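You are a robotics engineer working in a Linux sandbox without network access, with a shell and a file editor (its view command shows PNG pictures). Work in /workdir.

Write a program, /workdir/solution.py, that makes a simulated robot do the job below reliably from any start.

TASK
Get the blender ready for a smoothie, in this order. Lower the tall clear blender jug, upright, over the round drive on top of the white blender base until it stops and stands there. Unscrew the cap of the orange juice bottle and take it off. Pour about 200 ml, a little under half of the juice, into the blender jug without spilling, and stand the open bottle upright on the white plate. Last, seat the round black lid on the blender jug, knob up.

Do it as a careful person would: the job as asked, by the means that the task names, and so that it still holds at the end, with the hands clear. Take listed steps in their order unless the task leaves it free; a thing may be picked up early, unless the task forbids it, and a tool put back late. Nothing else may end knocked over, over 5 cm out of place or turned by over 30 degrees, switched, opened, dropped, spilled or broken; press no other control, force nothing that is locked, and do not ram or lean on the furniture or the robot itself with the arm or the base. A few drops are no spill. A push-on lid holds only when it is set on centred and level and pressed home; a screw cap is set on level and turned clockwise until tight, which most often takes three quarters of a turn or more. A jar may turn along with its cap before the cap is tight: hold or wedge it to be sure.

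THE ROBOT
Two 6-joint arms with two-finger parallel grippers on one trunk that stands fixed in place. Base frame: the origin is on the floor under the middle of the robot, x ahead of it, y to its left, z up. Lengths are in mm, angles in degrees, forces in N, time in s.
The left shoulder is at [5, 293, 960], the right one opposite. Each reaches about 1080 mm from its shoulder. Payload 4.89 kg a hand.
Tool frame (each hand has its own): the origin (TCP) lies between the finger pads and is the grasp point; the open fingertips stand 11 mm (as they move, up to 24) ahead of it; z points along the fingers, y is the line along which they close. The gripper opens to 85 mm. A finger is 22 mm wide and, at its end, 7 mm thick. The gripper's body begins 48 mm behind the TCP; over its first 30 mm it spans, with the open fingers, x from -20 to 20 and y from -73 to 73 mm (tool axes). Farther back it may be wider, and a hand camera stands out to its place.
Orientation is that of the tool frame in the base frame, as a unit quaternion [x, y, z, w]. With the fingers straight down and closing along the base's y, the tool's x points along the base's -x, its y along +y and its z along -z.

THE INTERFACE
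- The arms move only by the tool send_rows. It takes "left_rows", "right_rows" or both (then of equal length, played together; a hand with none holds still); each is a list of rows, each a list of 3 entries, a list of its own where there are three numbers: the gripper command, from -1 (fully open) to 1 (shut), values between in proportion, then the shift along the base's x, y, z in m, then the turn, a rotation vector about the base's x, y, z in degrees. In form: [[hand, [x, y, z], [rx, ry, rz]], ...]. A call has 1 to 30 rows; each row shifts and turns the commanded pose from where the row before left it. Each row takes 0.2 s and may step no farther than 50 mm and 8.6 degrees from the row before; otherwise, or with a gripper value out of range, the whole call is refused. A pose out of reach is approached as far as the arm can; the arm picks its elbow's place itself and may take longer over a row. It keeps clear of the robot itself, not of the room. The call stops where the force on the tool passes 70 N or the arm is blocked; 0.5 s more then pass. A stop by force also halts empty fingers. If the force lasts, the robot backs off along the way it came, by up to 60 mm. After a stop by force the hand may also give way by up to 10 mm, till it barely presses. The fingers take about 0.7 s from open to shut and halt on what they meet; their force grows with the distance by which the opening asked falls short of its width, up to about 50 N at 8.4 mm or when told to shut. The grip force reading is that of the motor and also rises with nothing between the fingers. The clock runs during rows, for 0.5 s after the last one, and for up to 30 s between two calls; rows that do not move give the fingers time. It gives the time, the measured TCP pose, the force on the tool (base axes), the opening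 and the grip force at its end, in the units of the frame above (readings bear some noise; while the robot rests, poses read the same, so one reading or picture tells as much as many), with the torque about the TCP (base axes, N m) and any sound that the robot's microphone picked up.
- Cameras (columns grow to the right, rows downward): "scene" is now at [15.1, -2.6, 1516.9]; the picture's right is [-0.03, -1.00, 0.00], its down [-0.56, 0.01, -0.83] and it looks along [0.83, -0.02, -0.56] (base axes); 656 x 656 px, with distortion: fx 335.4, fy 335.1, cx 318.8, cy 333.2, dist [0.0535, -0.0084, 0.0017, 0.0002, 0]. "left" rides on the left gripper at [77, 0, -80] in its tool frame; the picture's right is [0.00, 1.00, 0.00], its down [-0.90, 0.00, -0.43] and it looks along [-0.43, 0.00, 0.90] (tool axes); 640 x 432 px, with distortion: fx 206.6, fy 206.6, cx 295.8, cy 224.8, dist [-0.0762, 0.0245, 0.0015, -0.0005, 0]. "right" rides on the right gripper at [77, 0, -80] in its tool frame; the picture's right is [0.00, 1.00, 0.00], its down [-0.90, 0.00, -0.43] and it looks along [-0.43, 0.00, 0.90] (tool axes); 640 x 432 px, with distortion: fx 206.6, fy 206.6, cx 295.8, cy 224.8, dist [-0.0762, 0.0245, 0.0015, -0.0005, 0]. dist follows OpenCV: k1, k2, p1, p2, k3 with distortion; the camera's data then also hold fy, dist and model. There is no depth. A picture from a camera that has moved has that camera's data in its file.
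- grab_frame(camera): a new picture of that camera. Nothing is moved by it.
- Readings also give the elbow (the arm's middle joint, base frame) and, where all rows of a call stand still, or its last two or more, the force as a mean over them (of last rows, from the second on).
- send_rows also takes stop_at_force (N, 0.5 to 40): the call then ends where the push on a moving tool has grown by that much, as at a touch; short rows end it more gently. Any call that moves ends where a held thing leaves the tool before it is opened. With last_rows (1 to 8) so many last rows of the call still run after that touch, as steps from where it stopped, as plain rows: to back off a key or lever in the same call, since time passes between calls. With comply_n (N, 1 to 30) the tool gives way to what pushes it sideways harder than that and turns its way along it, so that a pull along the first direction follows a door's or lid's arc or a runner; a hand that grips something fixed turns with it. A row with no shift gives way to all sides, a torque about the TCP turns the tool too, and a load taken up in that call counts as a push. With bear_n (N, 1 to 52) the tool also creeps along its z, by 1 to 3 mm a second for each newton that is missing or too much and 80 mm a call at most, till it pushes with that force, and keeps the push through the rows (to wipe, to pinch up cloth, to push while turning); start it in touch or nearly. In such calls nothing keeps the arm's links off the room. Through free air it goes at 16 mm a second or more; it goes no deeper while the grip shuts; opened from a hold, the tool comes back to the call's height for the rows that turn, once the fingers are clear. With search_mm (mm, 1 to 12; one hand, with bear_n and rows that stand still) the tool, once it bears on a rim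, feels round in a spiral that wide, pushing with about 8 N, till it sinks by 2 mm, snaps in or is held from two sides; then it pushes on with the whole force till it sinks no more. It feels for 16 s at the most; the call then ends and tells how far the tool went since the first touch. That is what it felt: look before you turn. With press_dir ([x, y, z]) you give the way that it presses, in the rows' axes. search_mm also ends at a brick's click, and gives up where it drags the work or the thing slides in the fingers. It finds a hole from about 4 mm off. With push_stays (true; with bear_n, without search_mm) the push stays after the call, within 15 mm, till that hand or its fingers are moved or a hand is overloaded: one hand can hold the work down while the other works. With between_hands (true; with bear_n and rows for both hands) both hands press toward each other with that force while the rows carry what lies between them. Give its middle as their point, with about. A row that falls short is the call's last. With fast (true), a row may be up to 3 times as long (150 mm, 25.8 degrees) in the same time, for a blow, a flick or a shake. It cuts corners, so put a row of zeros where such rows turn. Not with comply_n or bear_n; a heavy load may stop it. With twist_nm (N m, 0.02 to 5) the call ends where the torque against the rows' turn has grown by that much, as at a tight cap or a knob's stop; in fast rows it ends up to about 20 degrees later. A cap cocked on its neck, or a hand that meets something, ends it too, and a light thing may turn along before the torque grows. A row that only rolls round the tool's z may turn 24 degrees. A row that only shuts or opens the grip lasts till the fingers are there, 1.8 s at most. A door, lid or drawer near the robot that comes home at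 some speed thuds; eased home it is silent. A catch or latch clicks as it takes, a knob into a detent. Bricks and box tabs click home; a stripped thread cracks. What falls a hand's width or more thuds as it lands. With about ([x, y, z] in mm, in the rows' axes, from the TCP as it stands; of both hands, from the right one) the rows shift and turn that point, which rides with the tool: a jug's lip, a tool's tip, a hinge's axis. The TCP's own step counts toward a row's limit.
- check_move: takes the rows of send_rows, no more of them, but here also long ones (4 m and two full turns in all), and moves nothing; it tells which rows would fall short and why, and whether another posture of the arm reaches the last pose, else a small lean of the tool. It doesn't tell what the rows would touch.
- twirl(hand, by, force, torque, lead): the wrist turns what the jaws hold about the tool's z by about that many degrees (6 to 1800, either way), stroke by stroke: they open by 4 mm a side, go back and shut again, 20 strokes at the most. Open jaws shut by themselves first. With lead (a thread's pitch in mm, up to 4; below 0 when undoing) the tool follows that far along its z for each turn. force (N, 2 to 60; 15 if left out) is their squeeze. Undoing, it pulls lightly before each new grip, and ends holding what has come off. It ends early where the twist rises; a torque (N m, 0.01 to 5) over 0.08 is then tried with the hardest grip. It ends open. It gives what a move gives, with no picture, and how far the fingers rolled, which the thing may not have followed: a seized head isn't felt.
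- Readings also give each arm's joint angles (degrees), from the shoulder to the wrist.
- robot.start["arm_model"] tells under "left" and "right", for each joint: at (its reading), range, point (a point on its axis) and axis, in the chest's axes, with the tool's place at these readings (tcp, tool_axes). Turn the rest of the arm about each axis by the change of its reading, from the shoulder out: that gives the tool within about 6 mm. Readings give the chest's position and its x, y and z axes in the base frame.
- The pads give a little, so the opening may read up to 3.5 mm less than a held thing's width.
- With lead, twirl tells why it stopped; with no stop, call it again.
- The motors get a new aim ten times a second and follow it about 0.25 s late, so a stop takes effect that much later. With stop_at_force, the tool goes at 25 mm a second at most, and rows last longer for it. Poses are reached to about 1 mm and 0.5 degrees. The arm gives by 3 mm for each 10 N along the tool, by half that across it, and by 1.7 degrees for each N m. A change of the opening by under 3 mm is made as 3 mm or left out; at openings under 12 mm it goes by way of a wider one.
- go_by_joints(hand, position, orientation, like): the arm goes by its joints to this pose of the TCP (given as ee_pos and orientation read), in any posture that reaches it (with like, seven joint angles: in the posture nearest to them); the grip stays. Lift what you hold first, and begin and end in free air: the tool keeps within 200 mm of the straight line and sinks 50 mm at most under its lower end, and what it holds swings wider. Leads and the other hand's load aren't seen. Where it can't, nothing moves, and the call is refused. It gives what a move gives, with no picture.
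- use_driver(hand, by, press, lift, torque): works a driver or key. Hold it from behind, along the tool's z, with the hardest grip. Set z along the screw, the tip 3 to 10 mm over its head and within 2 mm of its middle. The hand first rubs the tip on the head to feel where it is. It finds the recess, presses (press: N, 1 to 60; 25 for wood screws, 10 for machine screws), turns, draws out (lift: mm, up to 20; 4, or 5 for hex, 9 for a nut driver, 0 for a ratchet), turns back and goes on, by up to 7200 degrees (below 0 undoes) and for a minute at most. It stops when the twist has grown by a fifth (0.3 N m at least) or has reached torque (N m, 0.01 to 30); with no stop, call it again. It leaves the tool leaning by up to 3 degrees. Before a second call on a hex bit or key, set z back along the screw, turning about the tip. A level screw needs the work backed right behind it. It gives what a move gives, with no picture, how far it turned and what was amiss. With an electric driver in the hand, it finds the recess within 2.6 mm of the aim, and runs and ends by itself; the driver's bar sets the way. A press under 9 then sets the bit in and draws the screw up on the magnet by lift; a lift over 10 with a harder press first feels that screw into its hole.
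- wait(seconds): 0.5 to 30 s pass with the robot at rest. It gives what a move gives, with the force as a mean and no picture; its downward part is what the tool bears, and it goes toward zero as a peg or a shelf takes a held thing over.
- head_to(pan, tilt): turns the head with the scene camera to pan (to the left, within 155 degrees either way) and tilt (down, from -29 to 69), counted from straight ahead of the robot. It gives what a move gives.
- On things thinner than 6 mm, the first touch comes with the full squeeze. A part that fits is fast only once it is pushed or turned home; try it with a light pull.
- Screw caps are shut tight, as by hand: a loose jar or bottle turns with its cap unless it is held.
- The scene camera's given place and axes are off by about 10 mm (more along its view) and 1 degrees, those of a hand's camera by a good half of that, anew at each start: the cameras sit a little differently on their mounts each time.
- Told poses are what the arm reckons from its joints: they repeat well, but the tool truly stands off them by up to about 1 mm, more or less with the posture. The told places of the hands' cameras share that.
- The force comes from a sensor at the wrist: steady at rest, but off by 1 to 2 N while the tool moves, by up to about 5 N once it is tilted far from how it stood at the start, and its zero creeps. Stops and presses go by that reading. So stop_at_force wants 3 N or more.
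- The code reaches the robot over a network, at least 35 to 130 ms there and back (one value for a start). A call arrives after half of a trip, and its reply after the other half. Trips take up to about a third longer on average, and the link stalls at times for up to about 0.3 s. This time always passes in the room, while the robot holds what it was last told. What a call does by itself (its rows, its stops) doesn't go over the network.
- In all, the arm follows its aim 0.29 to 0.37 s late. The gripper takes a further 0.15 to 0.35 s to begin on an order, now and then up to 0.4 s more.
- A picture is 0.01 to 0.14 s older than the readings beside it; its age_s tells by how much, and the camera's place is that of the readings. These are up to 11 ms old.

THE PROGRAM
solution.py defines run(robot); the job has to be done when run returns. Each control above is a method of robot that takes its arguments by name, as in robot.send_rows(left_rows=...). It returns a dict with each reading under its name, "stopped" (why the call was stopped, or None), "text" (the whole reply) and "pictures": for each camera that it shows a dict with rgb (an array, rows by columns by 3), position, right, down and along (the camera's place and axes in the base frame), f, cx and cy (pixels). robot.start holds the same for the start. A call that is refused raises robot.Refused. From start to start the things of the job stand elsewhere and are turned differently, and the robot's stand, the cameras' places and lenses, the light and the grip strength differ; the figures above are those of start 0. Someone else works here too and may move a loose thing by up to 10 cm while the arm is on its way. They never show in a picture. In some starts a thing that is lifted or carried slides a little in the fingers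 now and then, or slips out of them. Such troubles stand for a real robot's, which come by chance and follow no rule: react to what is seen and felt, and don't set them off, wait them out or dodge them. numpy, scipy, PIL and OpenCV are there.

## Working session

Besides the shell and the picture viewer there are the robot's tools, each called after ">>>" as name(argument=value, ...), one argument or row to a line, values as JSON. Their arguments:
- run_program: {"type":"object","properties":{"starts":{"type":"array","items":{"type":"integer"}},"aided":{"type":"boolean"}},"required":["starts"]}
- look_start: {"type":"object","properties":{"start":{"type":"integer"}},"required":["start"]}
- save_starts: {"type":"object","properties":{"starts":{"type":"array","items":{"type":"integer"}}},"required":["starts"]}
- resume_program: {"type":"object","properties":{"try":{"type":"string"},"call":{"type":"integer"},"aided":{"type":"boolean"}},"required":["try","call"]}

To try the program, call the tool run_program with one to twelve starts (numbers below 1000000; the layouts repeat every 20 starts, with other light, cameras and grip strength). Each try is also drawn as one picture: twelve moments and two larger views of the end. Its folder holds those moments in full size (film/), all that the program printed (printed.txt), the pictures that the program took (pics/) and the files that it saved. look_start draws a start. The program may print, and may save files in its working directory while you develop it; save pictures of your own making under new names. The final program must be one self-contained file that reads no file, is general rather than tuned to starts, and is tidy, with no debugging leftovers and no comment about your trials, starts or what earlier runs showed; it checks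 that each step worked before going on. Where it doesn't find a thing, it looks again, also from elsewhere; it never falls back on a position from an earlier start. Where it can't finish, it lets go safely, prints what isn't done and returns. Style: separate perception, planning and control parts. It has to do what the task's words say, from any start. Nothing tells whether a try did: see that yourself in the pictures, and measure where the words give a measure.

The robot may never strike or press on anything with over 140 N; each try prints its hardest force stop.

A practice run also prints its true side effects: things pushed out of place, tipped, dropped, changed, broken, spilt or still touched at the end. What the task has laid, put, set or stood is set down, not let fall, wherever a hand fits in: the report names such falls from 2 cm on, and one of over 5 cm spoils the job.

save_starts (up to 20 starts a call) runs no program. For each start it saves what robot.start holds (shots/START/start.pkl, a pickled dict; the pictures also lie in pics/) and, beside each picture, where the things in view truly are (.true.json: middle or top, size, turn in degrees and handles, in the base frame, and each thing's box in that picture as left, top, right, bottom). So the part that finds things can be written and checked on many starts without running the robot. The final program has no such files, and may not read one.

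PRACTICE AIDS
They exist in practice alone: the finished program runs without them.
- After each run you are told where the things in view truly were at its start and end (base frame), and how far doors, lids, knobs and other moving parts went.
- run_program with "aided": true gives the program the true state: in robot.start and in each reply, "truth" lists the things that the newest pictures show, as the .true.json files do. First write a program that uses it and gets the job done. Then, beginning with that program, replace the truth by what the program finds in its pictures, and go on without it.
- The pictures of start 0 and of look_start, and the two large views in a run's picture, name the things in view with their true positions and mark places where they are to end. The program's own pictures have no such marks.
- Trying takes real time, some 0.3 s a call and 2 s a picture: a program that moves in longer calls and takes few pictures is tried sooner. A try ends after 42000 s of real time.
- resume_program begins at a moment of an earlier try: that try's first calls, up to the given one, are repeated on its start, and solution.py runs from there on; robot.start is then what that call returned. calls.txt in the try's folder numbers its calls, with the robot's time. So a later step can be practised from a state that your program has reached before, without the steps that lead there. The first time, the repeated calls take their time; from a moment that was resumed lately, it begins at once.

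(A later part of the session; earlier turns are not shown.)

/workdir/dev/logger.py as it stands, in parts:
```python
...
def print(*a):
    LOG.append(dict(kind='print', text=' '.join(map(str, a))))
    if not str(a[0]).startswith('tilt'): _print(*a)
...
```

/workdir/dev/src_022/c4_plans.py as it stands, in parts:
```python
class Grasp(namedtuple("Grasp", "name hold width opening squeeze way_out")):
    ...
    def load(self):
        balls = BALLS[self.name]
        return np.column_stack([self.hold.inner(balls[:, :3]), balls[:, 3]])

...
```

>>> run_program(
  starts=[100,121,142,166,192,215,239,243,267,296,304,338],
)

```text
start 100: the program ran to its end; ended at 412 s after 219 calls; force stops 0; side effects: none; picture: runs/023_start100/film.png
truly, at the start (base frame, mm): blender jug middle [523.0, 62.0, 1033.0], turned 92.0 degrees; blender middle [853.0, 101.0, 1005.0], turned -81.0 degrees; orange juice bottle middle [509.0, -180.0, 1029.0], turned -76.0 degrees; side plate middle [582.0, -455.0, 940.0], turned 169.0 degrees; blender lid middle [544.0, 395.0, 949.0], turned 156.0 degrees; lid middle [509.0, -180.0, 1123.0], turned -77.0 degrees
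truly, at the end (base frame, mm): blender jug middle [860.0, 123.0, 1183.0], turned 73.0 degrees; blender middle [853.0, 101.0, 1005.0], turned -81.0 degrees; orange juice bottle middle [587.0, -460.0, 1035.0], turned -106.0 degrees; side plate middle [582.0, -455.0, 940.0], turned 169.0 degrees; blender lid middle [855.0, 98.0, 1292.0], turned 105.0 degrees; sandwich press switch middle [669.0, 260.0, 958.0], turned to -7.0 degrees (shut -7.0, open 7.0); cereal beaker middle [560.0, 570.0, 985.0], turned 90.0 degrees; bread bin lid middle [785.0, -370.0, 1046.0], turned to -0.0 degrees (shut 0.0, open 78.0); sandwich press plate middle [783.0, 370.0, 1023.0], turned to -0.0 degrees (shut 0.0, open 100.0)
truly, parts that move: sandwich press switch turns from -7 (shut) to 7 (open) degrees: -7 at the start, -7 to -7 on the way, -7 at the end; sandwich press plate turns from 0 (shut) to 100 (open) degrees: -0 at the start, -0 to -0 on the way, -0 at the end; bread bin lid turns from 0 (shut) to 78 (open) degrees: -0 at the start, -0 to -0 on the way, -0 at the end; blender speed dial turns from 0 (shut) to 120 (open) degrees: 0 at the start, 0 to 0 on the way, 0 at the end; blender drive turns from 0 (shut) to 180 (open) degrees: 0 at the start, 0 to 0 on the way, -0 at the end; air fryer timer dial turns from 0 (shut) to 270 (open) degrees: 0 at the start, 0 to 0 on the way, 0 at the end; air fryer basket slides from 0 (shut) to 195 (open) mm: 0 at the start, 0 to 0 on the way, 0 at the end
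The jug holds about 208 ml of juice.
The blender is ready.

start 121: the program ran to its end; ended at 500 s after 326 calls; force stops 0; side effects: blender lid was dropped, not set down; picture: runs/023_start121/film.png
truly, at the start (base frame, mm): blender jug middle [578.0, 99.0, 1033.0], turned 84.0 degrees; blender middle [770.0, -20.0, 1005.0], turned -90.0 degrees; orange juice bottle middle [539.0, -70.0, 1029.0], turned -109.0 degrees; side plate middle [557.0, -381.0, 940.0], turned 80.0 degrees; blender lid middle [541.0, 410.0, 949.0], turned -114.0 degrees; lid middle [539.0, -70.0, 1123.0], turned -109.0 degrees
truly, at the end (base frame, mm): blender jug middle [766.0, 4.0, 1183.0], turned 96.0 degrees; blender middle [770.0, -20.0, 1005.0], turned -90.0 degrees; orange juice bottle middle [561.0, -383.0, 1035.0], turned -154.0 degrees; side plate middle [557.0, -381.0, 940.0], turned 80.0 degrees; blender lid middle [603.0, 199.0, 949.0], turned 52.0 degrees; sandwich press switch middle [669.0, 260.0, 958.0], turned to -7.0 degrees (shut -7.0, open 7.0); cereal beaker middle [560.0, 570.0, 985.0], turned 90.0 degrees; bread bin lid middle [785.0, -370.0, 1046.0], turned to -0.0 degrees (shut 0.0, open 78.0); sandwich press plate middle [783.0, 370.0, 1023.0], turned to -0.0 degrees (shut 0.0, open 100.0)
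truly, parts that move: sandwich press switch turns from -7 (shut) to 7 (open) degrees: -7 at the start, -7 to -7 on the way, -7 at the end; sandwich press plate turns from 0 (shut) to 100 (open) degrees: -0 at the start, -0 to -0 on the way, -0 at the end; blender drive turns from 0 (shut) to 180 (open) degrees: 0 at the start, 0 to 0 on the way, 0 at the end; bread bin lid turns from 0 (shut) to 78 (open) degrees: -0 at the start, -0 to -0 on the way, -0 at the end; blender speed dial turns from 0 (shut) to 120 (open) degrees: 0 at the start, 0 to 0 on the way, 0 at the end; air fryer timer dial turns from 0 (shut) to 270 (open) degrees: 0 at the start, 0 to 0 on the way, 0 at the end; air fryer basket slides from 0 (shut) to 195 (open) mm: 0 at the start, 0 to 0 on the way, 0 at the end; air fryer temperature dial turns from 0 (shut) to 270 (open) degrees: 0 at the start, 0 to 0 on the way, 0 at the end
The jug holds about 201 ml of juice.
Trying again: the lid slipped out of the left hand.
Trying again: the lid is not to be found.
Trying again: the lid is not to be found.
Trying again: the lid is not to be found.
Trying again: the lid is not to be found.
Giving up: the lid is not to be found. Not done: seat the lid on the jug.

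start 142: the program ran to its end; ended at 398 s after 224 calls; force stops 0; side effects: none; picture: runs/023_start142/film.png
truly, at the start (base frame, mm): blender jug middle [596.0, 136.0, 1033.0], turned -2.0 degrees; blender middle [815.0, -14.0, 1005.0], turned -74.0 degrees; orange juice bottle middle [595.0, -5.0, 1029.0], turned -85.0 degrees; side plate middle [648.0, -330.0, 940.0], turned 2.0 degrees; blender lid middle [589.0, 369.0, 949.0], turned -18.0 degrees; lid middle [595.0, -5.0, 1123.0], turned -85.0 degrees
truly, at the end (base frame, mm): blender jug middle [839.0, -7.0, 1183.0], turned 17.0 degrees; blender middle [815.0, -14.0, 1005.0], turned -74.0 degrees; orange juice bottle middle [651.0, -331.0, 1035.0], turned -111.0 degrees; side plate middle [648.0, -330.0, 940.0], turned 2.0 degrees; blender lid middle [812.0, -14.0, 1292.0], turned -83.0 degrees; sandwich press switch middle [719.0, 260.0, 958.0], turned to -7.0 degrees (shut -7.0, open 7.0); cereal beaker middle [610.0, 570.0, 985.0], turned 90.0 degrees; blender speed dial middle [726.0, -40.0, 1015.0], turned to 0.0 degrees (shut 0.0, open 120.0); lid middle [640.0, 167.0, 938.0], turned 139.0 degrees; bread bin lid middle [835.0, -370.0, 1046.0], turned to -0.0 degrees (shut 0.0, open 78.0); sandwich press plate middle [833.0, 370.0, 1023.0], turned to -0.0 degrees (shut 0.0, open 100.0)
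truly, parts that move: sandwich press plate turns from 0 (shut) to 100 (open) degrees: -0 at the start, -0 to -0 on the way, -0 at the end; blender drive turns from 0 (shut) to 180 (open) degrees: 0 at the start, 0 to 0 on the way, -0 at the end; bread bin lid turns from 0 (shut) to 78 (open) degrees: -0 at the start, -0 to -0 on the way, -0 at the end; blender speed dial turns from 0 (shut) to 120 (open) degrees: 0 at the start, 0 to 0 on the way, 0 at the end; sandwich press switch turns from -7 (shut) to 7 (open) degrees: -7 at the start, -7 to -7 on the way, -7 at the end; bakeware cupboard left door turns from 0 (shut) to 100 (open) degrees: 0 at the start, 0 to 0 on the way, 0 at the end; air fryer timer dial turns from 0 (shut) to 270 (open) degrees: 0 at the start, 0 to 0 on the way, 0 at the end; air fryer basket slides from 0 (shut) to 195 (open) mm: 0 at the start, 0 to 0 on the way, 0 at the end
The jug holds about 208 ml of juice.
The blender is ready.

start 166: the program ran to its end; ended at 393 s after 222 calls; force stops 0; side effects: none; picture: runs/023_start166/film.png
truly, at the start (base frame, mm): blender jug middle [545.0, 68.0, 1033.0], turned -85.0 degrees; blender middle [770.0, -20.0, 1005.0], turned -90.0 degrees; orange juice bottle middle [531.0, -121.0, 1029.0], turned 144.0 degrees; side plate middle [565.0, -318.0, 940.0], turned 94.0 degrees; blender lid middle [545.0, 372.0, 949.0], turned 131.0 degrees; lid middle [531.0, -121.0, 1123.0], turned 144.0 degrees
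truly, at the end (base frame, mm): blender jug middle [783.0, -42.0, 1183.0], turned -59.0 degrees; blender middle [770.0, -20.0, 1005.0], turned -90.0 degrees; orange juice bottle middle [568.0, -320.0, 1035.0], turned 109.0 degrees; side plate middle [565.0, -318.0, 940.0], turned 94.0 degrees; blender lid middle [772.0, -21.0, 1292.0], turned 65.0 degrees; sandwich press switch middle [669.0, 260.0, 958.0], turned to -7.0 degrees (shut -7.0, open 7.0); cereal beaker middle [560.0, 570.0, 985.0], turned 90.0 degrees; bread bin lid middle [785.0, -370.0, 1046.0], turned to -0.0 degrees (shut 0.0, open 78.0); sandwich press plate middle [783.0, 370.0, 1023.0], turned to -0.0 degrees (shut 0.0, open 100.0)
truly, parts that move: sandwich press switch turns from -7 (shut) to 7 (open) degrees: -7 at the start, -7 to -7 on the way, -7 at the end; sandwich press plate turns from 0 (shut) to 100 (open) degrees: -0 at the start, -0 to -0 on the way, -0 at the end; blender drive turns from 0 (shut) to 180 (open) degrees: 0 at the start, 0 to 0 on the way, -0 at the end; bread bin lid turns from 0 (shut) to 78 (open) degrees: -0 at the start, -0 to -0 on the way, -0 at the end; blender speed dial turns from 0 (shut) to 120 (open) degrees: 0 at the start, 0 to 0 on the way, 0 at the end; air fryer timer dial turns from 0 (shut) to 270 (open) degrees: 0 at the start, 0 to 0 on the way, 0 at the end; air fryer basket slides from 0 (shut) to 195 (open) mm: 0 at the start, 0 to 0 on the way, 0 at the end
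The jug holds about 216 ml of juice.
The blender is ready.

start 192: the program ran to its end; ended at 407 s after 231 calls; force stops 0; side effects: none; picture: runs/023_start192/film.png
truly, at the start (base frame, mm): blender jug middle [580.0, 95.0, 1033.0], turned 90.0 degrees; blender middle [760.0, -20.0, 1005.0], turned -82.0 degrees; orange juice bottle middle [520.0, -237.0, 1029.0], turned 132.0 degrees; side plate middle [573.0, -478.0, 940.0], turned -101.0 degrees; blender lid middle [566.0, 365.0, 949.0], turned 115.0 degrees; lid middle [520.0, -237.0, 1123.0], turned 132.0 degrees
truly, at the end (base frame, mm): blender jug middle [770.0, 2.0, 1183.0], turned 69.0 degrees; blender middle [760.0, -20.0, 1005.0], turned -82.0 degrees; orange juice bottle middle [577.0, -479.0, 1035.0], turned 110.0 degrees; side plate middle [573.0, -478.0, 940.0], turned -101.0 degrees; blender lid middle [762.0, -21.0, 1292.0], turned 79.0 degrees; air fryer timer dial middle [618.0, 675.0, 1160.0], turned to 0.0 degrees (shut 0.0, open 270.0); cereal beaker middle [560.0, 520.0, 985.0], turned 90.0 degrees; blender speed dial middle [668.0, -33.0, 1015.0], turned to 0.0 degrees (shut 0.0, open 120.0); sandwich press switch middle [669.0, 210.0, 958.0], turned to -7.0 degrees (shut -7.0, open 7.0); sandwich press plate middle [783.0, 320.0, 1023.0], turned to -0.0 degrees (shut 0.0, open 100.0)
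truly, parts that move: air fryer timer dial turns from 0 (shut) to 270 (open) degrees: 0 at the start, 0 to 0 on the way, 0 at the end; sandwich press plate turns from 0 (shut) to 100 (open) degrees: -0 at the start, -0 to -0 on the way, -0 at the end; blender drive turns from 0 (shut) to 180 (open) degrees: 0 at the start, 0 to 0 on the way, -0 at the end; blender speed dial turns from 0 (shut) to 120 (open) degrees: 0 at the start, 0 to 0 on the way, 0 at the end; bread bin lid turns from 0 (shut) to 78 (open) degrees: -0 at the start, -0 to -0 on the way, -0 at the end; sandwich press switch turns from -7 (shut) to 7 (open) degrees: -7 at the start, -7 to -7 on the way, -7 at the end; bakeware cupboard left door turns from 0 (shut) to 100 (open) degrees: 0 at the start, 0 to 0 on the way, 0 at the end; air fryer basket slides from 0 (shut) to 195 (open) mm: 0 at the start, 0 to 0 on the way, 0 at the end
The jug holds about 208 ml of juice.
The blender is ready.

start 215: the program ran to its end; ended at 433 s after 239 calls; force stops 0; side effects: none; picture: runs/023_start215/film.png
truly, at the start (base frame, mm): blender jug middle [582.0, 181.0, 1033.0], turned 85.0 degrees; blender middle [770.0, -20.0, 1005.0], turned -90.0 degrees; orange juice bottle middle [572.0, -138.0, 1029.0], turned -19.0 degrees; side plate middle [589.0, -410.0, 940.0], turned 87.0 degrees; blender lid middle [538.0, 437.0, 949.0], turned -90.0 degrees; lid middle [572.0, -138.0, 1123.0], turned -19.0 degrees
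truly, at the end (base frame, mm): blender jug middle [788.0, -5.0, 1183.0], turned 43.0 degrees; blender middle [770.0, -20.0, 1005.0], turned -90.0 degrees; orange juice bottle middle [592.0, -411.0, 1035.0], turned -57.0 degrees; side plate middle [589.0, -410.0, 940.0], turned 87.0 degrees; blender lid middle [771.0, -22.0, 1292.0], turned -154.0 degrees; sandwich press switch middle [669.0, 260.0, 958.0], turned to -7.0 degrees (shut -7.0, open 7.0); cereal beaker middle [560.0, 570.0, 985.0], turned 90.0 degrees; bread bin lid middle [785.0, -370.0, 1046.0], turned to -0.0 degrees (shut 0.0, open 78.0); sandwich press plate middle [783.0, 370.0, 1023.0], turned to -0.0 degrees (shut 0.0, open 100.0)
truly, parts that move: sandwich press switch turns from -7 (shut) to 7 (open) degrees: -7 at the start, -7 to -7 on the way, -7 at the end; blender drive turns from 0 (shut) to 180 (open) degrees: 0 at the start, 0 to 0 on the way, -0 at the end; bread bin lid turns from 0 (shut) to 78 (open) degrees: -0 at the start, -0 to -0 on the way, -0 at the end; blender speed dial turns from 0 (shut) to 120 (open) degrees: 0 at the start, 0 to 0 on the way, 0 at the end; sandwich press plate turns from 0 (shut) to 100 (open) degrees: -0 at the start, -0 to -0 on the way, -0 at the end; air fryer timer dial turns from 0 (shut) to 270 (open) degrees: 0 at the start, 0 to 0 on the way, 0 at the end; air fryer basket slides from 0 (shut) to 195 (open) mm: 0 at the start, 0 to 0 on the way, 0 at the end; air fryer temperature dial turns from 0 (shut) to 270 (open) degrees: 0 at the start, 0 to 0 on the way, 0 at the end
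Trying again: the jug slipped out of the left hand.
The jug holds about 189 ml of juice.
The blender is ready.

start 239: the program ran to its end; ended at 400 s after 220 calls; force stops 0; side effects: none; picture: runs/023_start239/film.png
truly, at the start (base frame, mm): blender jug middle [591.0, 124.0, 1033.0], turned 95.0 degrees; blender middle [814.0, -71.0, 1005.0], turned -99.0 degrees; orange juice bottle middle [612.0, -63.0, 1029.0], turned -73.0 degrees; side plate middle [639.0, -347.0, 940.0], turned -10.0 degrees; blender lid middle [610.0, 366.0, 949.0], turned -95.0 degrees; lid middle [612.0, -63.0, 1123.0], turned -73.0 degrees
truly, at the end (base frame, mm): blender jug middle [832.0, -55.0, 1183.0], turned 45.0 degrees; blender middle [814.0, -71.0, 1005.0], turned -99.0 degrees; orange juice bottle middle [644.0, -348.0, 1035.0], turned -97.0 degrees; side plate middle [639.0, -347.0, 940.0], turned -10.0 degrees; blender lid middle [814.0, -72.0, 1292.0], turned -145.0 degrees; blender speed dial middle [722.0, -57.0, 1015.0], turned to 0.0 degrees (shut 0.0, open 120.0); sandwich press switch middle [719.0, 260.0, 958.0], turned to -7.0 degrees (shut -7.0, open 7.0); cereal beaker middle [610.0, 570.0, 985.0], turned 90.0 degrees; bread bin lid middle [835.0, -370.0, 1046.0], turned to -0.0 degrees (shut 0.0, open 78.0); sandwich press plate middle [833.0, 370.0, 1023.0], turned to -0.0 degrees (shut 0.0, open 100.0)
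truly, parts that move: blender drive turns from 0 (shut) to 180 (open) degrees: 0 at the start, 0 to 0 on the way, -0 at the end; blender speed dial turns from 0 (shut) to 120 (open) degrees: 0 at the start, 0 to 0 on the way, 0 at the end; bread bin lid turns from 0 (shut) to 78 (open) degrees: -0 at the start, -0 to -0 on the way, -0 at the end; sandwich press switch turns from -7 (shut) to 7 (open) degrees: -7 at the start, -7 to -7 on the way, -7 at the end; sandwich press plate turns from 0 (shut) to 100 (open) degrees: -0 at the start, -0 to -0 on the way, -0 at the end; air fryer timer dial turns from 0 (shut) to 270 (open) degrees: 0 at the start, 0 to 0 on the way, 0 at the end; air fryer basket slides from 0 (shut) to 195 (open) mm: 0 at the start, 0 to 0 on the way, 0 at the end
The jug holds about 205 ml of juice.
The blender is ready.

start 243: the program ran to its end; ended at 217 s after 186 calls; force stops 0; side effects: blender jug tipped; blender jug was dropped, not set down; picture: runs/023_start243/film.png
truly, at the start (base frame, mm): blender jug middle [609.0, 146.0, 1033.0], turned -114.0 degrees; blender middle [820.0, -20.0, 1005.0], turned -90.0 degrees; orange juice bottle middle [612.0, -45.0, 1029.0], turned 109.0 degrees; side plate middle [615.0, -368.0, 940.0], turned -82.0 degrees; blender lid middle [597.0, 391.0, 949.0], turned 65.0 degrees; lid middle [612.0, -45.0, 1123.0], turned 109.0 degrees; bread bin lid middle [835.0, -370.0, 1046.0], turned to -0.0 degrees (shut 0.0, open 78.0); blender speed dial middle [727.0, -20.0, 1015.0], turned to 0.0 degrees (shut 0.0, open 120.0); blender drive middle [820.0, -20.0, 1076.0], turned to 0.0 degrees (shut 0.0, open 180.0)
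truly, at the end (base frame, mm): blender jug middle [433.0, -189.0, 51.0], turned -105.0 degrees; blender middle [820.0, -20.0, 1005.0], turned -90.0 degrees; orange juice bottle middle [612.0, -45.0, 1029.0], turned 109.0 degrees; side plate middle [615.0, -368.0, 940.0], turned -82.0 degrees; blender lid middle [597.0, 391.0, 949.0], turned 65.0 degrees; lid middle [612.0, -45.0, 1123.0], turned 109.0 degrees; sandwich press switch middle [719.0, 260.0, 958.0], turned to -7.0 degrees (shut -7.0, open 7.0); cereal beaker middle [610.0, 570.0, 985.0], turned 90.0 degrees; bread bin lid middle [835.0, -370.0, 1046.0], turned to -0.0 degrees (shut 0.0, open 78.0); sandwich press plate middle [833.0, 370.0, 1023.0], turned to -0.0 degrees (shut 0.0, open 100.0)
truly, parts that move: bread bin lid turns from 0 (shut) to 78 (open) degrees: -0 at the start, -0 to -0 on the way, -0 at the end; blender speed dial turns from 0 (shut) to 120 (open) degrees: 0 at the start, 0 to 0 on the way, 0 at the end; blender drive turns from 0 (shut) to 180 (open) degrees: 0 at the start, 0 to 0 on the way, 0 at the end; sandwich press switch turns from -7 (shut) to 7 (open) degrees: -7 at the start, -7 to -7 on the way, -7 at the end; sandwich press plate turns from 0 (shut) to 100 (open) degrees: -0 at the start, -0 to -0 on the way, -0 at the end
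Trying again: the jug slipped out of the left hand.
Trying again: the jug is not to be found.
Trying again: the jug is not to be found.
Trying again: the jug is not to be found.
Trying again: the jug is not to be found.
Giving up: the jug is not to be found. Not done: stand the jug on the blender base; take the cap off the bottle; pour 200 ml of juice into the jug; stand the bottle on the plate; seat the lid on the jug.

start 267: the program ran to its end; ended at 487 s after 269 calls; force stops 0; side effects: none; picture: runs/023_start267/film.png
truly, at the start (base frame, mm): blender jug middle [494.0, 87.0, 1033.0], turned -80.0 degrees; blender middle [826.0, 50.0, 1005.0], turned -79.0 degrees; orange juice bottle middle [456.0, -249.0, 1029.0], turned 95.0 degrees; side plate middle [534.0, -479.0, 940.0], turned 15.0 degrees; blender lid middle [516.0, 347.0, 949.0], turned -74.0 degrees; lid middle [456.0, -249.0, 1123.0], turned 95.0 degrees
truly, at the end (base frame, mm): blender jug middle [846.0, 35.0, 1183.0], turned -37.0 degrees; blender middle [826.0, 50.0, 1005.0], turned -79.0 degrees; orange juice bottle middle [536.0, -480.0, 1035.0], turned 65.0 degrees; side plate middle [534.0, -479.0, 940.0], turned 15.0 degrees; blender lid middle [825.0, 51.0, 1292.0], turned -121.0 degrees; air fryer timer dial middle [568.0, 675.0, 1160.0], turned to 0.0 degrees (shut 0.0, open 270.0); cereal beaker middle [510.0, 520.0, 985.0], turned 90.0 degrees; sandwich press switch middle [619.0, 210.0, 958.0], turned to -7.0 degrees (shut -7.0, open 7.0); sandwich press plate middle [733.0, 320.0, 1023.0], turned to -0.0 degrees (shut 0.0, open 100.0)
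truly, parts that move: air fryer timer dial turns from 0 (shut) to 270 (open) degrees: 0 at the start, 0 to 0 on the way, 0 at the end; sandwich press switch turns from -7 (shut) to 7 (open) degrees: -7 at the start, -7 to -7 on the way, -7 at the end; bread bin lid turns from 0 (shut) to 78 (open) degrees: -0 at the start, -0 to -0 on the way, -0 at the end; blender speed dial turns from 0 (shut) to 120 (open) degrees: 0 at the start, 0 to 0 on the way, 0 at the end; sandwich press plate turns from 0 (shut) to 100 (open) degrees: -0 at the start, -0 to -0 on the way, -0 at the end; blender drive turns from 0 (shut) to 180 (open) degrees: 0 at the start, 0 to 0 on the way, -0 at the end; air fryer basket slides from 0 (shut) to 195 (open) mm: 0 at the start, 0 to 0 on the way, 0 at the end
Trying again: the jug holds only 176 ml.
Trying again: the jug holds only 178 ml.
The jug holds about 180 ml of juice.
The blender is ready.

start 296: the program ran to its end; ended at 406 s after 222 calls; force stops 0; side effects: none; picture: runs/023_start296/film.png
truly, at the start (base frame, mm): blender jug middle [509.0, 76.0, 1033.0], turned 4.0 degrees; blender middle [875.0, 96.0, 1005.0], turned 160.0 degrees; orange juice bottle middle [496.0, -147.0, 1029.0], turned -126.0 degrees; side plate middle [512.0, -327.0, 940.0], turned -99.0 degrees; blender lid middle [495.0, 328.0, 949.0], turned 106.0 degrees; lid middle [496.0, -147.0, 1123.0], turned -126.0 degrees
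truly, at the end (base frame, mm): blender jug middle [901.0, 89.0, 1183.0], turned -14.0 degrees; blender middle [875.0, 96.0, 1005.0], turned 160.0 degrees; orange juice bottle middle [516.0, -328.0, 1035.0], turned -153.0 degrees; side plate middle [512.0, -327.0, 940.0], turned -99.0 degrees; blender lid middle [878.0, 96.0, 1292.0], turned 71.0 degrees; sandwich press switch middle [619.0, 260.0, 958.0], turned to -7.0 degrees (shut -7.0, open 7.0); cereal beaker middle [510.0, 570.0, 985.0], turned 90.0 degrees; bread bin lid middle [735.0, -370.0, 1046.0], turned to -0.0 degrees (shut 0.0, open 78.0); sandwich press plate middle [733.0, 370.0, 1023.0], turned to -0.0 degrees (shut 0.0, open 100.0)
truly, parts that move: sandwich press switch turns from -7 (shut) to 7 (open) degrees: -7 at the start, -7 to -7 on the way, -7 at the end; bread bin lid turns from 0 (shut) to 78 (open) degrees: -0 at the start, -0 to -0 on the way, -0 at the end; sandwich press plate turns from 0 (shut) to 100 (open) degrees: -0 at the start, -0 to -0 on the way, -0 at the end; blender drive turns from 0 (shut) to 180 (open) degrees: -0 at the start, -0 to -0 on the way, -0 at the end; blender speed dial turns from 0 (shut) to 120 (open) degrees: 0 at the start, 0 to 0 on the way, 0 at the end; air fryer timer dial turns from 0 (shut) to 270 (open) degrees: 0 at the start, 0 to 0 on the way, 0 at the end
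The jug holds about 198 ml of juice.
The blender is ready.

start 304: the program ran to its end; ended at 396 s after 221 calls; force stops 0; side effects: none; picture: runs/023_start304/film.png
truly, at the start (base frame, mm): blender jug middle [580.0, 145.0, 1033.0], turned 90.0 degrees; blender middle [884.0, 95.0, 1005.0], turned -92.0 degrees; orange juice bottle middle [564.0, -41.0, 1029.0], turned -162.0 degrees; side plate middle [577.0, -352.0, 940.0], turned 5.0 degrees; blender lid middle [542.0, 421.0, 949.0], turned 94.0 degrees; lid middle [564.0, -41.0, 1123.0], turned -162.0 degrees
truly, at the end (base frame, mm): blender jug middle [888.0, 119.0, 1183.0], turned 85.0 degrees; blender middle [884.0, 95.0, 1005.0], turned -92.0 degrees; orange juice bottle middle [579.0, -352.0, 1035.0], turned 168.0 degrees; side plate middle [577.0, -352.0, 940.0], turned 5.0 degrees; blender lid middle [885.0, 94.0, 1292.0], turned 44.0 degrees; lid middle [549.0, 163.0, 938.0], turned 60.0 degrees; sandwich press switch middle [669.0, 260.0, 958.0], turned to -7.0 degrees (shut -7.0, open 7.0); cereal beaker middle [560.0, 570.0, 985.0], turned 90.0 degrees; bread bin lid middle [785.0, -370.0, 1046.0], turned to -0.0 degrees (shut 0.0, open 78.0); sandwich press plate middle [783.0, 370.0, 1023.0], turned to -0.0 degrees (shut 0.0, open 100.0)
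truly, parts that move: bread bin lid turns from 0 (shut) to 78 (open) degrees: -0 at the start, -0 to -0 on the way, -0 at the end; sandwich press switch turns from -7 (shut) to 7 (open) degrees: -7 at the start, -7 to -7 on the way, -7 at the end; blender speed dial turns from 0 (shut) to 120 (open) degrees: 0 at the start, 0 to 0 on the way, 0 at the end; sandwich press plate turns from 0 (shut) to 100 (open) degrees: -0 at the start, -0 to -0 on the way, -0 at the end; blender drive turns from 0 (shut) to 180 (open) degrees: 0 at the start, 0 to 0 on the way, -0 at the end; bakeware cupboard left door turns from 0 (shut) to 100 (open) degrees: 0 at the start, 0 to 0 on the way, 0 at the end; air fryer timer dial turns from 0 (shut) to 270 (open) degrees: 0 at the start, 0 to 0 on the way, 0 at the end; air fryer basket slides from 0 (shut) to 195 (open) mm: 0 at the start, 0 to 0 on the way, 0 at the end
The jug holds about 213 ml of juice.
The blender is ready.

start 338: the program ran to its end; ended at 393 s after 218 calls; force stops 0; side effects: none; picture: runs/023_start338/film.png
truly, at the start (base frame, mm): blender jug middle [503.0, 91.0, 1033.0], turned 47.0 degrees; blender middle [720.0, -20.0, 1005.0], turned -90.0 degrees; orange juice bottle middle [506.0, -124.0, 1029.0], turned 115.0 degrees; side plate middle [522.0, -372.0, 940.0], turned 96.0 degrees; blender lid middle [507.0, 362.0, 949.0], turned 171.0 degrees; lid middle [506.0, -124.0, 1123.0], turned 115.0 degrees; blender speed dial middle [627.0, -20.0, 1015.0], turned to 0.0 degrees (shut 0.0, open 120.0)
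truly, at the end (base frame, mm): blender jug middle [742.0, -10.0, 1183.0], turned 26.0 degrees; blender middle [720.0, -20.0, 1005.0], turned -90.0 degrees; orange juice bottle middle [525.0, -374.0, 1035.0], turned 76.0 degrees; side plate middle [522.0, -372.0, 940.0], turned 96.0 degrees; blender lid middle [718.0, -21.0, 1292.0], turned 121.0 degrees; sandwich press switch middle [619.0, 260.0, 958.0], turned to -7.0 degrees (shut -7.0, open 7.0); cereal beaker middle [510.0, 570.0, 985.0], turned 90.0 degrees; bread bin lid middle [735.0, -370.0, 1046.0], turned to -0.0 degrees (shut 0.0, open 78.0); sandwich press plate middle [733.0, 370.0, 1023.0], turned to -0.0 degrees (shut 0.0, open 100.0)
truly, parts that move: blender speed dial turns from 0 (shut) to 120 (open) degrees: 0 at the start, 0 to 0 on the way, 0 at the end; sandwich press switch turns from -7 (shut) to 7 (open) degrees: -7 at the start, -7 to -7 on the way, -7 at the end; blender drive turns from 0 (shut) to 180 (open) degrees: 0 at the start, 0 to 0 on the way, -0 at the end; bread bin lid turns from 0 (shut) to 78 (open) degrees: -0 at the start, -0 to -0 on the way, -0 at the end; sandwich press plate turns from 0 (shut) to 100 (open) degrees: -0 at the start, -0 to -0 on the way, -0 at the end; air fryer timer dial turns from 0 (shut) to 270 (open) degrees: 0 at the start, 0 to 0 on the way, 0 at the end; air fryer basket slides from 0 (shut) to 195 (open) mm: 0 at the start, 0 to 0 on the way, 0 at the end
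The jug holds about 180 ml of juice.
The blender is ready.
```

```bash
cd /workdir; ls runs/023_start243 runs/023_start243/film runs/023_start243/pics | head -120; sed -n 40,75p runs/023_start243/calls.txt
```

```text
runs/023_start243:
calls.txt
film
film.png
pics
printed.txt
solution.py

runs/023_start243/film:
00_0s.png
01_13s.png
02_31s.png
03_49s.png
04_66s.png
05_82s.png
06_95s.png
07_114s.png
08_134s.png
09_159s.png
10_188s.png
11_217s.png

runs/023_start243/pics:
000_left.json
000_left.png
000_right.json
000_right.png
000_scene.json
000_scene.png
003_scene.json
003_scene.png
008_right.json
008_right.png
011_right.json
011_right.png
015_right.json
015_right.png
018_right.json
018_right.png
022_right.json
022_right.png
026_right.json
026_right.png
031_left.json
031_left.png
034_left.json
034_left.png
038_left.json
038_left.png
042_left.json
042_left.png
045_left.json
045_left.png
050_left.json
050_left.png
054_left.json
054_left.png
058_left.json
058_left.png
061_left.json
061_left.png
068_left.json
068_left.png
073_left.json
073_left.png
082_left.json
082_left.png
085_left.json
085_left.png
089_left.json
089_left.png
092_left.json
092_left.png
096_left.json
096_left.png
099_left.json
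099_left.png
103_left.json
103_left.png
106_left.json
106_left.png
110_left.json
110_left.png
113_left.json
113_left.png
117_left.json
117_left.png
120_left.json
120_left.png
124_left.json
124_left.png
127_left.json
127_left.png
131_left.json
131_left.png
134_left.json
134_left.png
137_left.json
137_left.png
141_left.json
141_left.png
144_left.json
144_left.png
147_left.json
147_left.png
151_left.json
151_left.png
154_left.json
154_left.png
157_left.json
157_left.png
161_left.json
161_left.png
164_left.json
164_left.png
168_left.json
168_left.png
171_left.json
171_left.png
174_left.json
40 51.5 s send_rows
41 52.5 s wait
42 52.6 s grab_frame
43 55.2 s send_rows
44 56.2 s wait
45 56.3 s grab_frame
46 59.7 s send_rows
47 60.7 s wait
48 60.7 s grab_frame
49 62.7 s send_rows
50 63.8 s wait
51 63.8 s grab_frame
52 66.1 s send_rows
53 67.7 s send_rows
54 71.2 s send_rows
55 72.2 s wait
56 72.3 s grab_frame
57 74.8 s send_rows
58 77.0 s send_rows
59 78.1 s wait
60 78.2 s grab_frame
61 80.4 s send_rows
62 82.2 s send_rows
63 84.9 s send_rows
64 86.7 s send_rows
65 89.0 s send_rows
66 90.0 s wait
67 90.1 s grab_frame
68 92.0 s send_rows
69 93.0 s wait
70 93.1 s grab_frame
71 94.9 s send_rows
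72 96.0 s wait
73 96.0 s grab_frame
74 98.0 s send_rows
75 99.0 s wait
```

View /workdir/runs/023_start243/film.png

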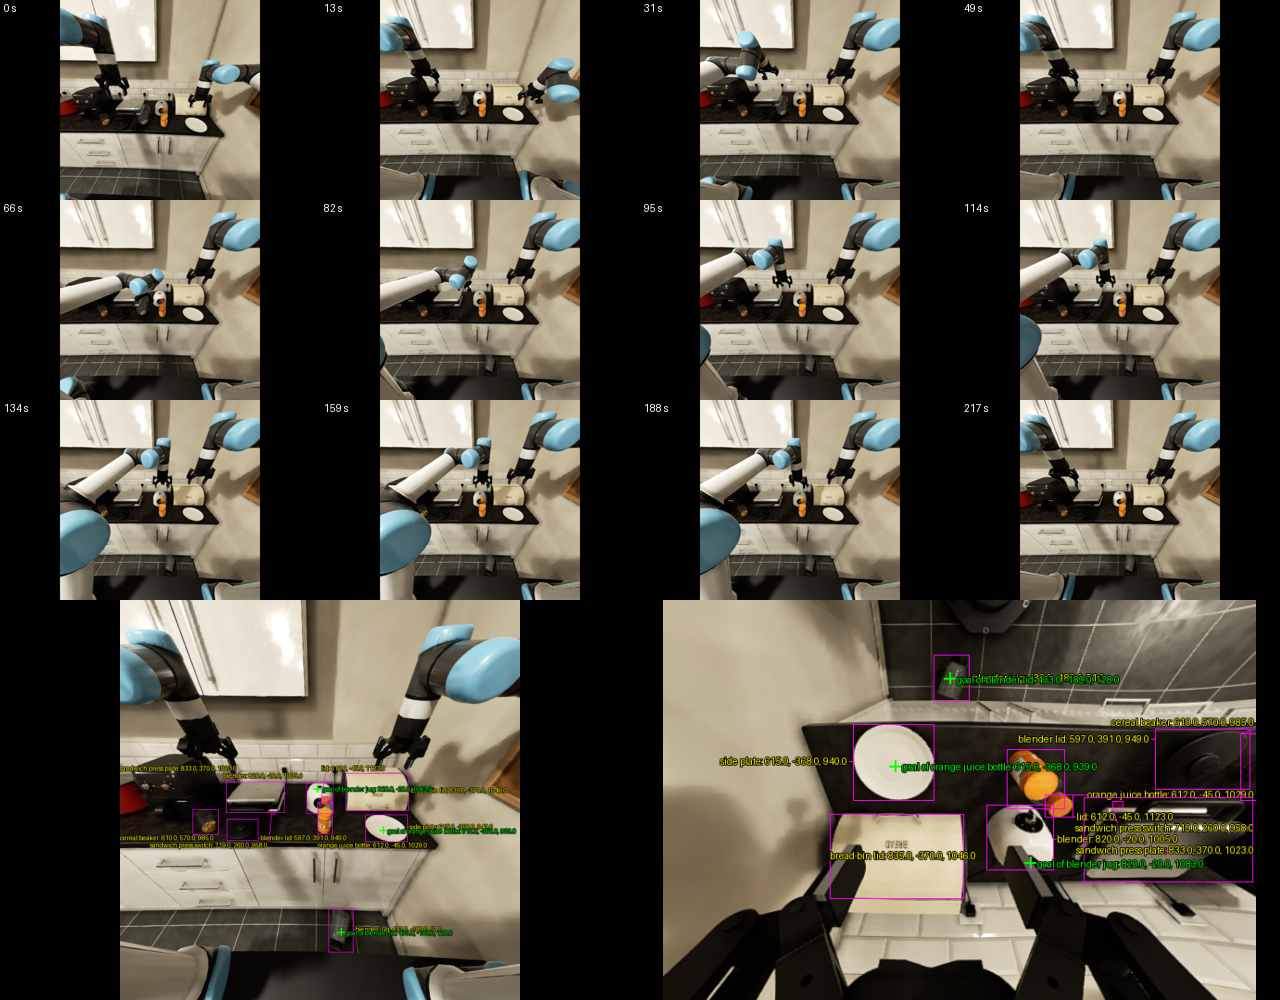

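```bash
cd /workdir; cat runs/023_start243/pics/058_left.json; echo; python3 - <<'E'
import cv2,numpy as np,json
ims=[]
for n in ('050','054','058','061','068','073'):
    im=cv2.imread(f'runs/023_start243/pics/{n}_left.png'); j=json.load(open(f'runs/023_start243/pics/{n}_left.json')); print(n,j['position'],j['along'])
    im=(255*(im/255.)**.7).astype(np.uint8); cv2.putText(im,n,(5,20),0,.7,(0,255,255),2); ims.append(im)
cv2.imwrite('view/m.png',np.vstack([np.hstack(ims[i:i+2]) for i in (0,2,4)]))
E
```

```text
{"position": [506.0, 56.3, 1330.2], "right": [-0.7056, 0.7086, 0.0013], "down": [0.5539, 0.5504, 0.6247], "along": [0.4419, 0.4415, -0.7809], "f": 206.6, "cx": 295.8, "cy": 224.8, "fy": 206.6, "dist": [-0.0762, 0.0245, 0.0015, -0.0005, 0], "model": "radial", "age_s": 0.019}
050 [493.6, 115.6, 1331.2] [0.619, 0.009, -0.7853]
054 [506.6, 283.4, 1331.6] [0.4404, -0.4424, -0.7812]
058 [506.0, 56.3, 1330.2] [0.4419, 0.4415, -0.7809]
061 [479.0, 59.5, 1201.4] [0.4589, 0.7872, -0.412]
068 [509.3, 105.6, 1135.6] [0.4486, 0.7913, -0.4156]
073 [508.6, 106.3, 1170.1] [0.4513, 0.7884, -0.418]
```

View /workdir/view/m.png

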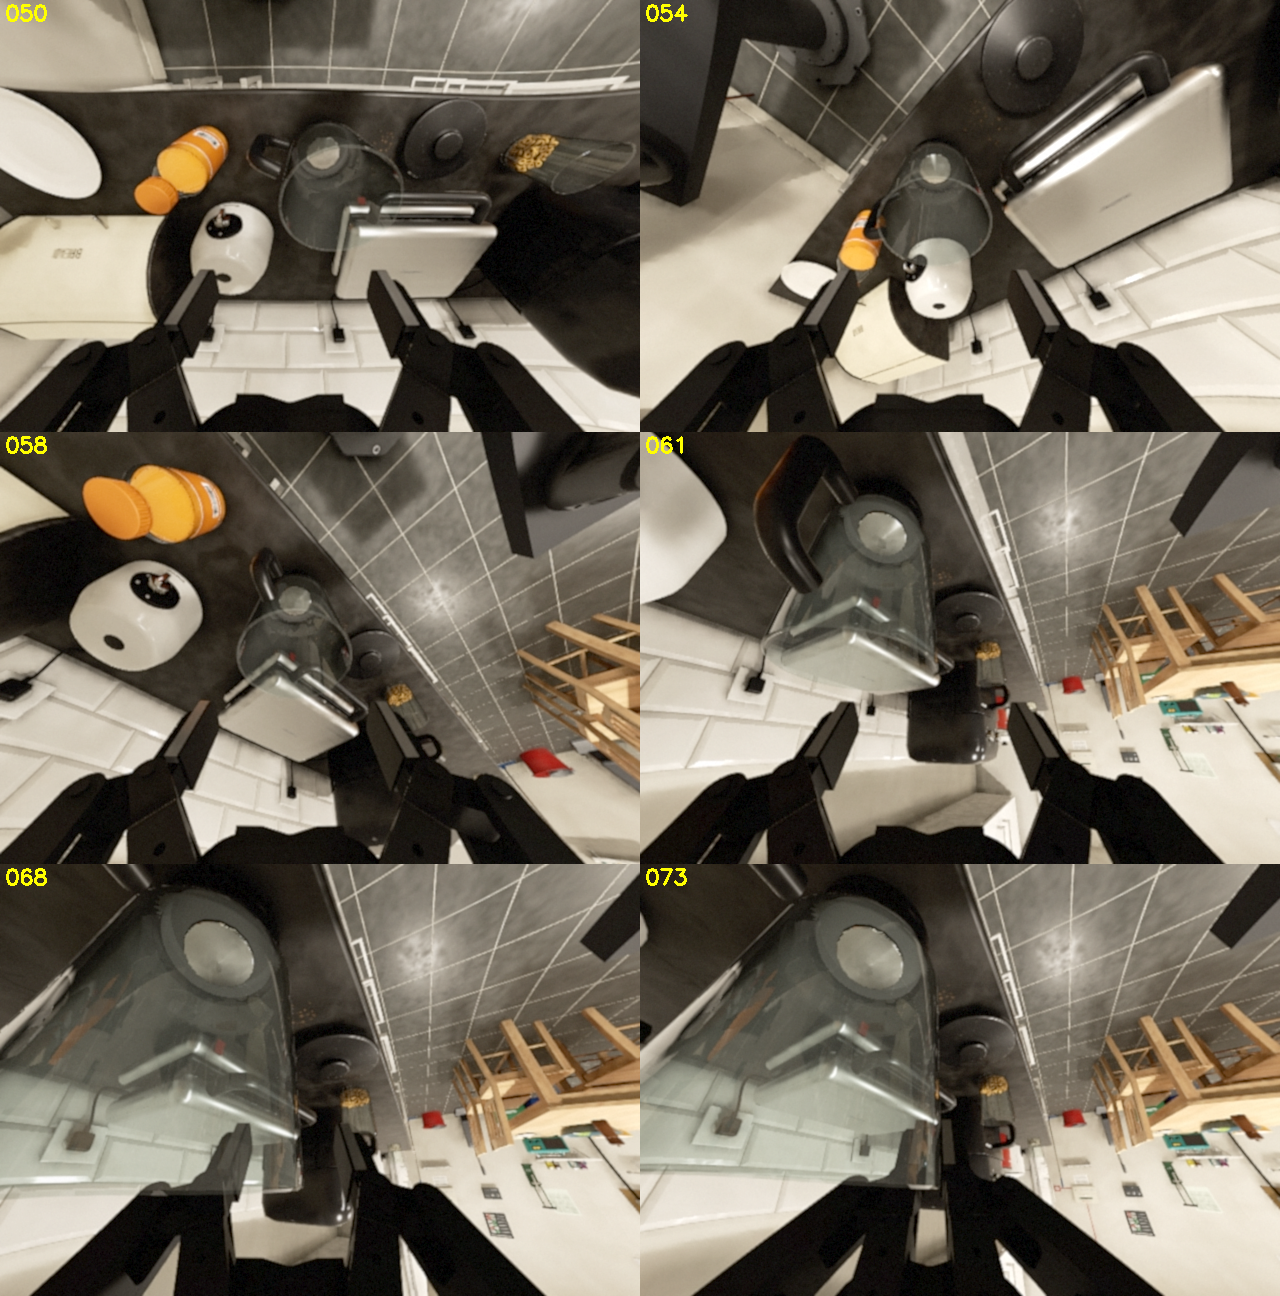

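View /workdir/runs/023_start121/film.png

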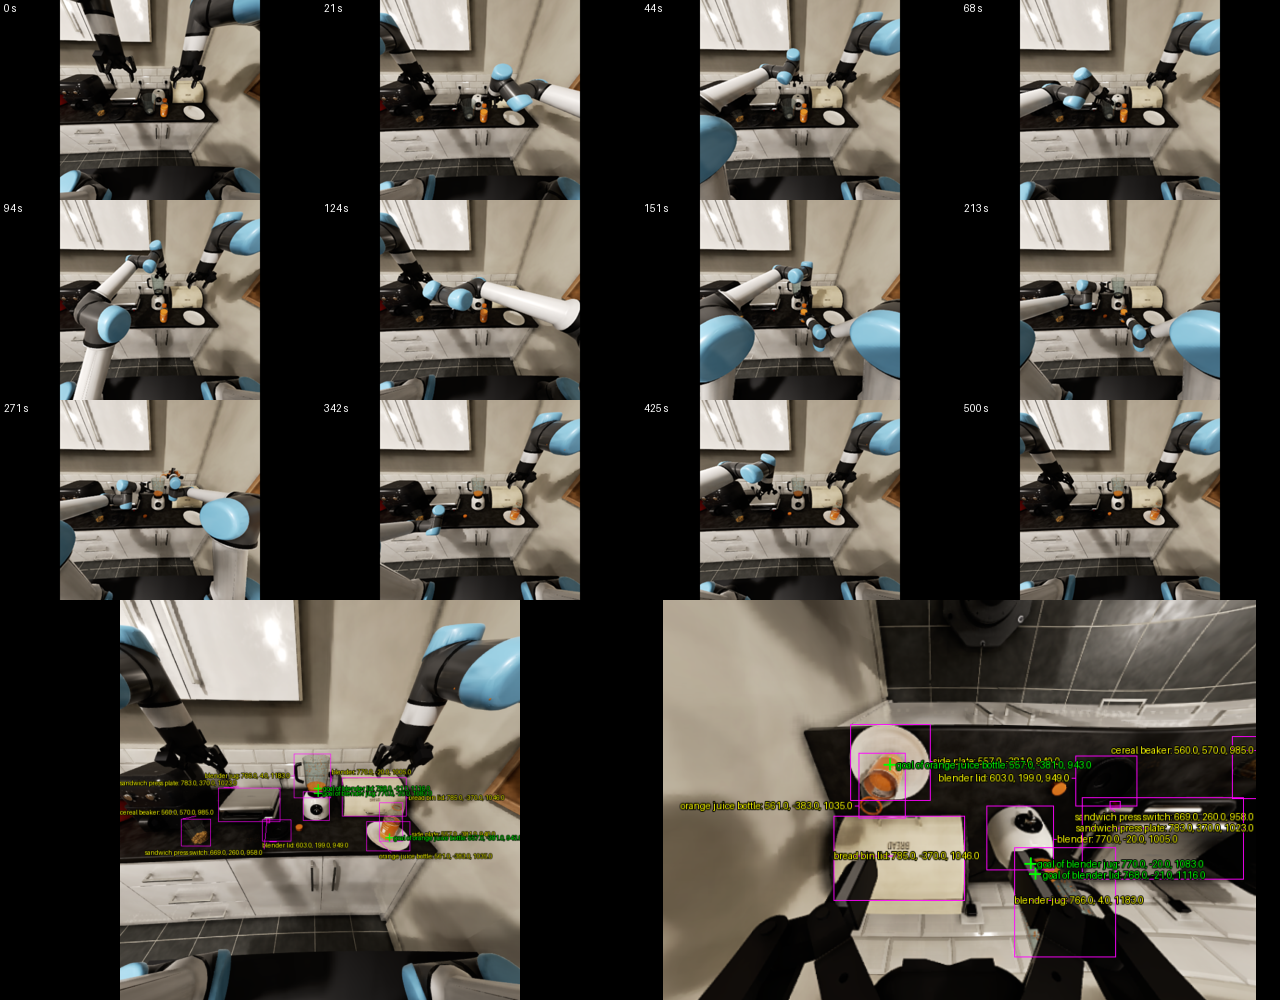

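```bash
cd /workdir; sed -n 180,225p runs/023_start121/calls.txt | tr '\n' ';'; echo; ls runs/023_start121/pics/*.png | sed 's/.*\///' | tr '\n' ' '; echo; sed -n 50,80p runs/023_start215/calls.txt | tr '\n' ';'
```

```text
180 320.0 s send_rows;181 324.1 s send_rows;182 325.1 s wait;183 325.2 s grab_frame;184 327.1 s send_rows;185 328.2 s wait;186 328.3 s grab_frame;187 330.6 s send_rows;188 331.7 s wait;189 331.8 s grab_frame;190 334.6 s send_rows;191 337.0 s send_rows;192 338.1 s wait;193 338.1 s grab_frame;194 341.7 s send_rows;195 342.7 s wait;196 342.8 s grab_frame;197 345.9 s send_rows;198 348.3 s send_rows;199 350.1 s send_rows;200 354.3 s send_rows;201 356.9 s send_rows;202 359.2 s send_rows;203 361.6 s send_rows;204 363.4 s send_rows;205 365.8 s send_rows;206 366.8 s wait;207 366.9 s grab_frame;208 368.8 s send_rows;209 369.9 s wait;210 370.0 s grab_frame;211 371.9 s send_rows;212 373.0 s wait;213 373.0 s grab_frame;214 375.1 s send_rows;215 376.1 s wait;216 376.2 s grab_frame;217 378.2 s send_rows;218 379.2 s wait;219 379.3 s grab_frame;220 381.4 s send_rows;221 382.5 s wait;222 382.6 s grab_frame;223 385.6 s send_rows;224 386.7 s wait;225 386.8 s grab_frame;
000_left.png 000_right.png 000_scene.png 003_scene.png 008_right.png 011_right.png 015_right.png 018_right.png 022_right.png 026_right.png 031_left.png 035_left.png 038_left.png 042_left.png 045_left.png 050_left.png 054_left.png 058_left.png 061_left.png 068_left.png 073_left.png 078_left.png 082_left.png 085_left.png 096_left.png 101_right.png 105_right.png 109_right.png 113_right.png 116_right.png 121_left.png 148_right.png 150_left.png 158_left.png 163_left.png 167_left.png 171_left.png 176_left.png 180_left.png 185_left.png 189_left.png 193_left.png 199_right.png 202_right.png 211_right.png 216_left.png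 219_left.png 222_left.png 226_left.png 230_left.png 242_left.png 245_left.png 248_left.png 251_left.png 254_left.png 258_left.png 261_left.png 264_left.png 267_left.png 270_left.png 273_left.png 277_left.png 280_left.png 283_left.png 286_left.png 289_left.png 292_left.png 295_left.png 299_left.png 302_left.png 305_left.png 308_left.png 311_left.png 314_left.png 317_left.png 321_left.png 324_left.png 327_left.png 330_left.png 333_left.png 336_left.png 339_left.png 343_left.png 346_left.png 349_left.png 352_left.png 355_left.png 358_left.png 361_left.png 364_left.png 
50 67.8 s wait;51 67.9 s grab_frame;52 70.3 s send_rows;53 72.1 s send_rows;54 75.6 s send_rows;55 76.8 s wait;56 76.9 s grab_frame;57 79.2 s send_rows;58 81.5 s send_rows;59 82.6 s wait;60 82.8 s grab_frame;61 84.8 s send_rows;62 86.8 s send_rows;63 89.5 s send_rows;64 91.5 s send_rows;65 93.2 s send_rows;66 94.3 s wait;67 94.5 s grab_frame;68 97.0 s send_rows;69 98.1 s wait;70 98.2 s grab_frame;71 101.7 s send_rows;72 102.8 s wait;73 102.9 s grab_frame;74 105.4 s send_rows;75 106.5 s wait;76 106.6 s grab_frame;77 108.8 s send_rows;78 110.5 s send_rows;79 114.1 s send_rows;80 115.2 s wait;
```

```bash
cd /workdir; python3 - <<'E'
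import cv2,numpy as np,json
ims=[]
for n in ('226','230','242','245','254','258'):
    im=cv2.imread(f'runs/023_start121/pics/{n}_left.png'); j=json.load(open(f'runs/023_start121/pics/{n}_left.json')); print(n,j['position'],j['along'])
    im=(255*(im/255.)**.6).astype(np.uint8); cv2.putText(im,n,(5,20),0,.7,(0,255,255),2); ims.append(im)
cv2.imwrite('view/m.png',np.vstack([np.hstack(ims[i:i+2]) for i in (0,2,4)]))
E
cat > solution.py <<'E'
def run(robot):
    print(robot.start['text'][:1500])
E
```

```text
226 [451.0, 305.8, 1008.7] [0.5963, 0.716, -0.363]
230 [463.0, 319.8, 989.3] [0.5981, 0.7127, -0.3664]
242 [509.9, 5.6, 1268.3] [0.3226, 0.7017, -0.6353]
245 [436.8, 57.2, 1267.6] [0.5439, 0.5463, -0.6369]
254 [492.0, 311.3, 1267.2] [0.3269, 0.7022, -0.6325]
258 [419.4, 362.0, 1267.2] [0.5453, 0.5477, -0.6346]
```

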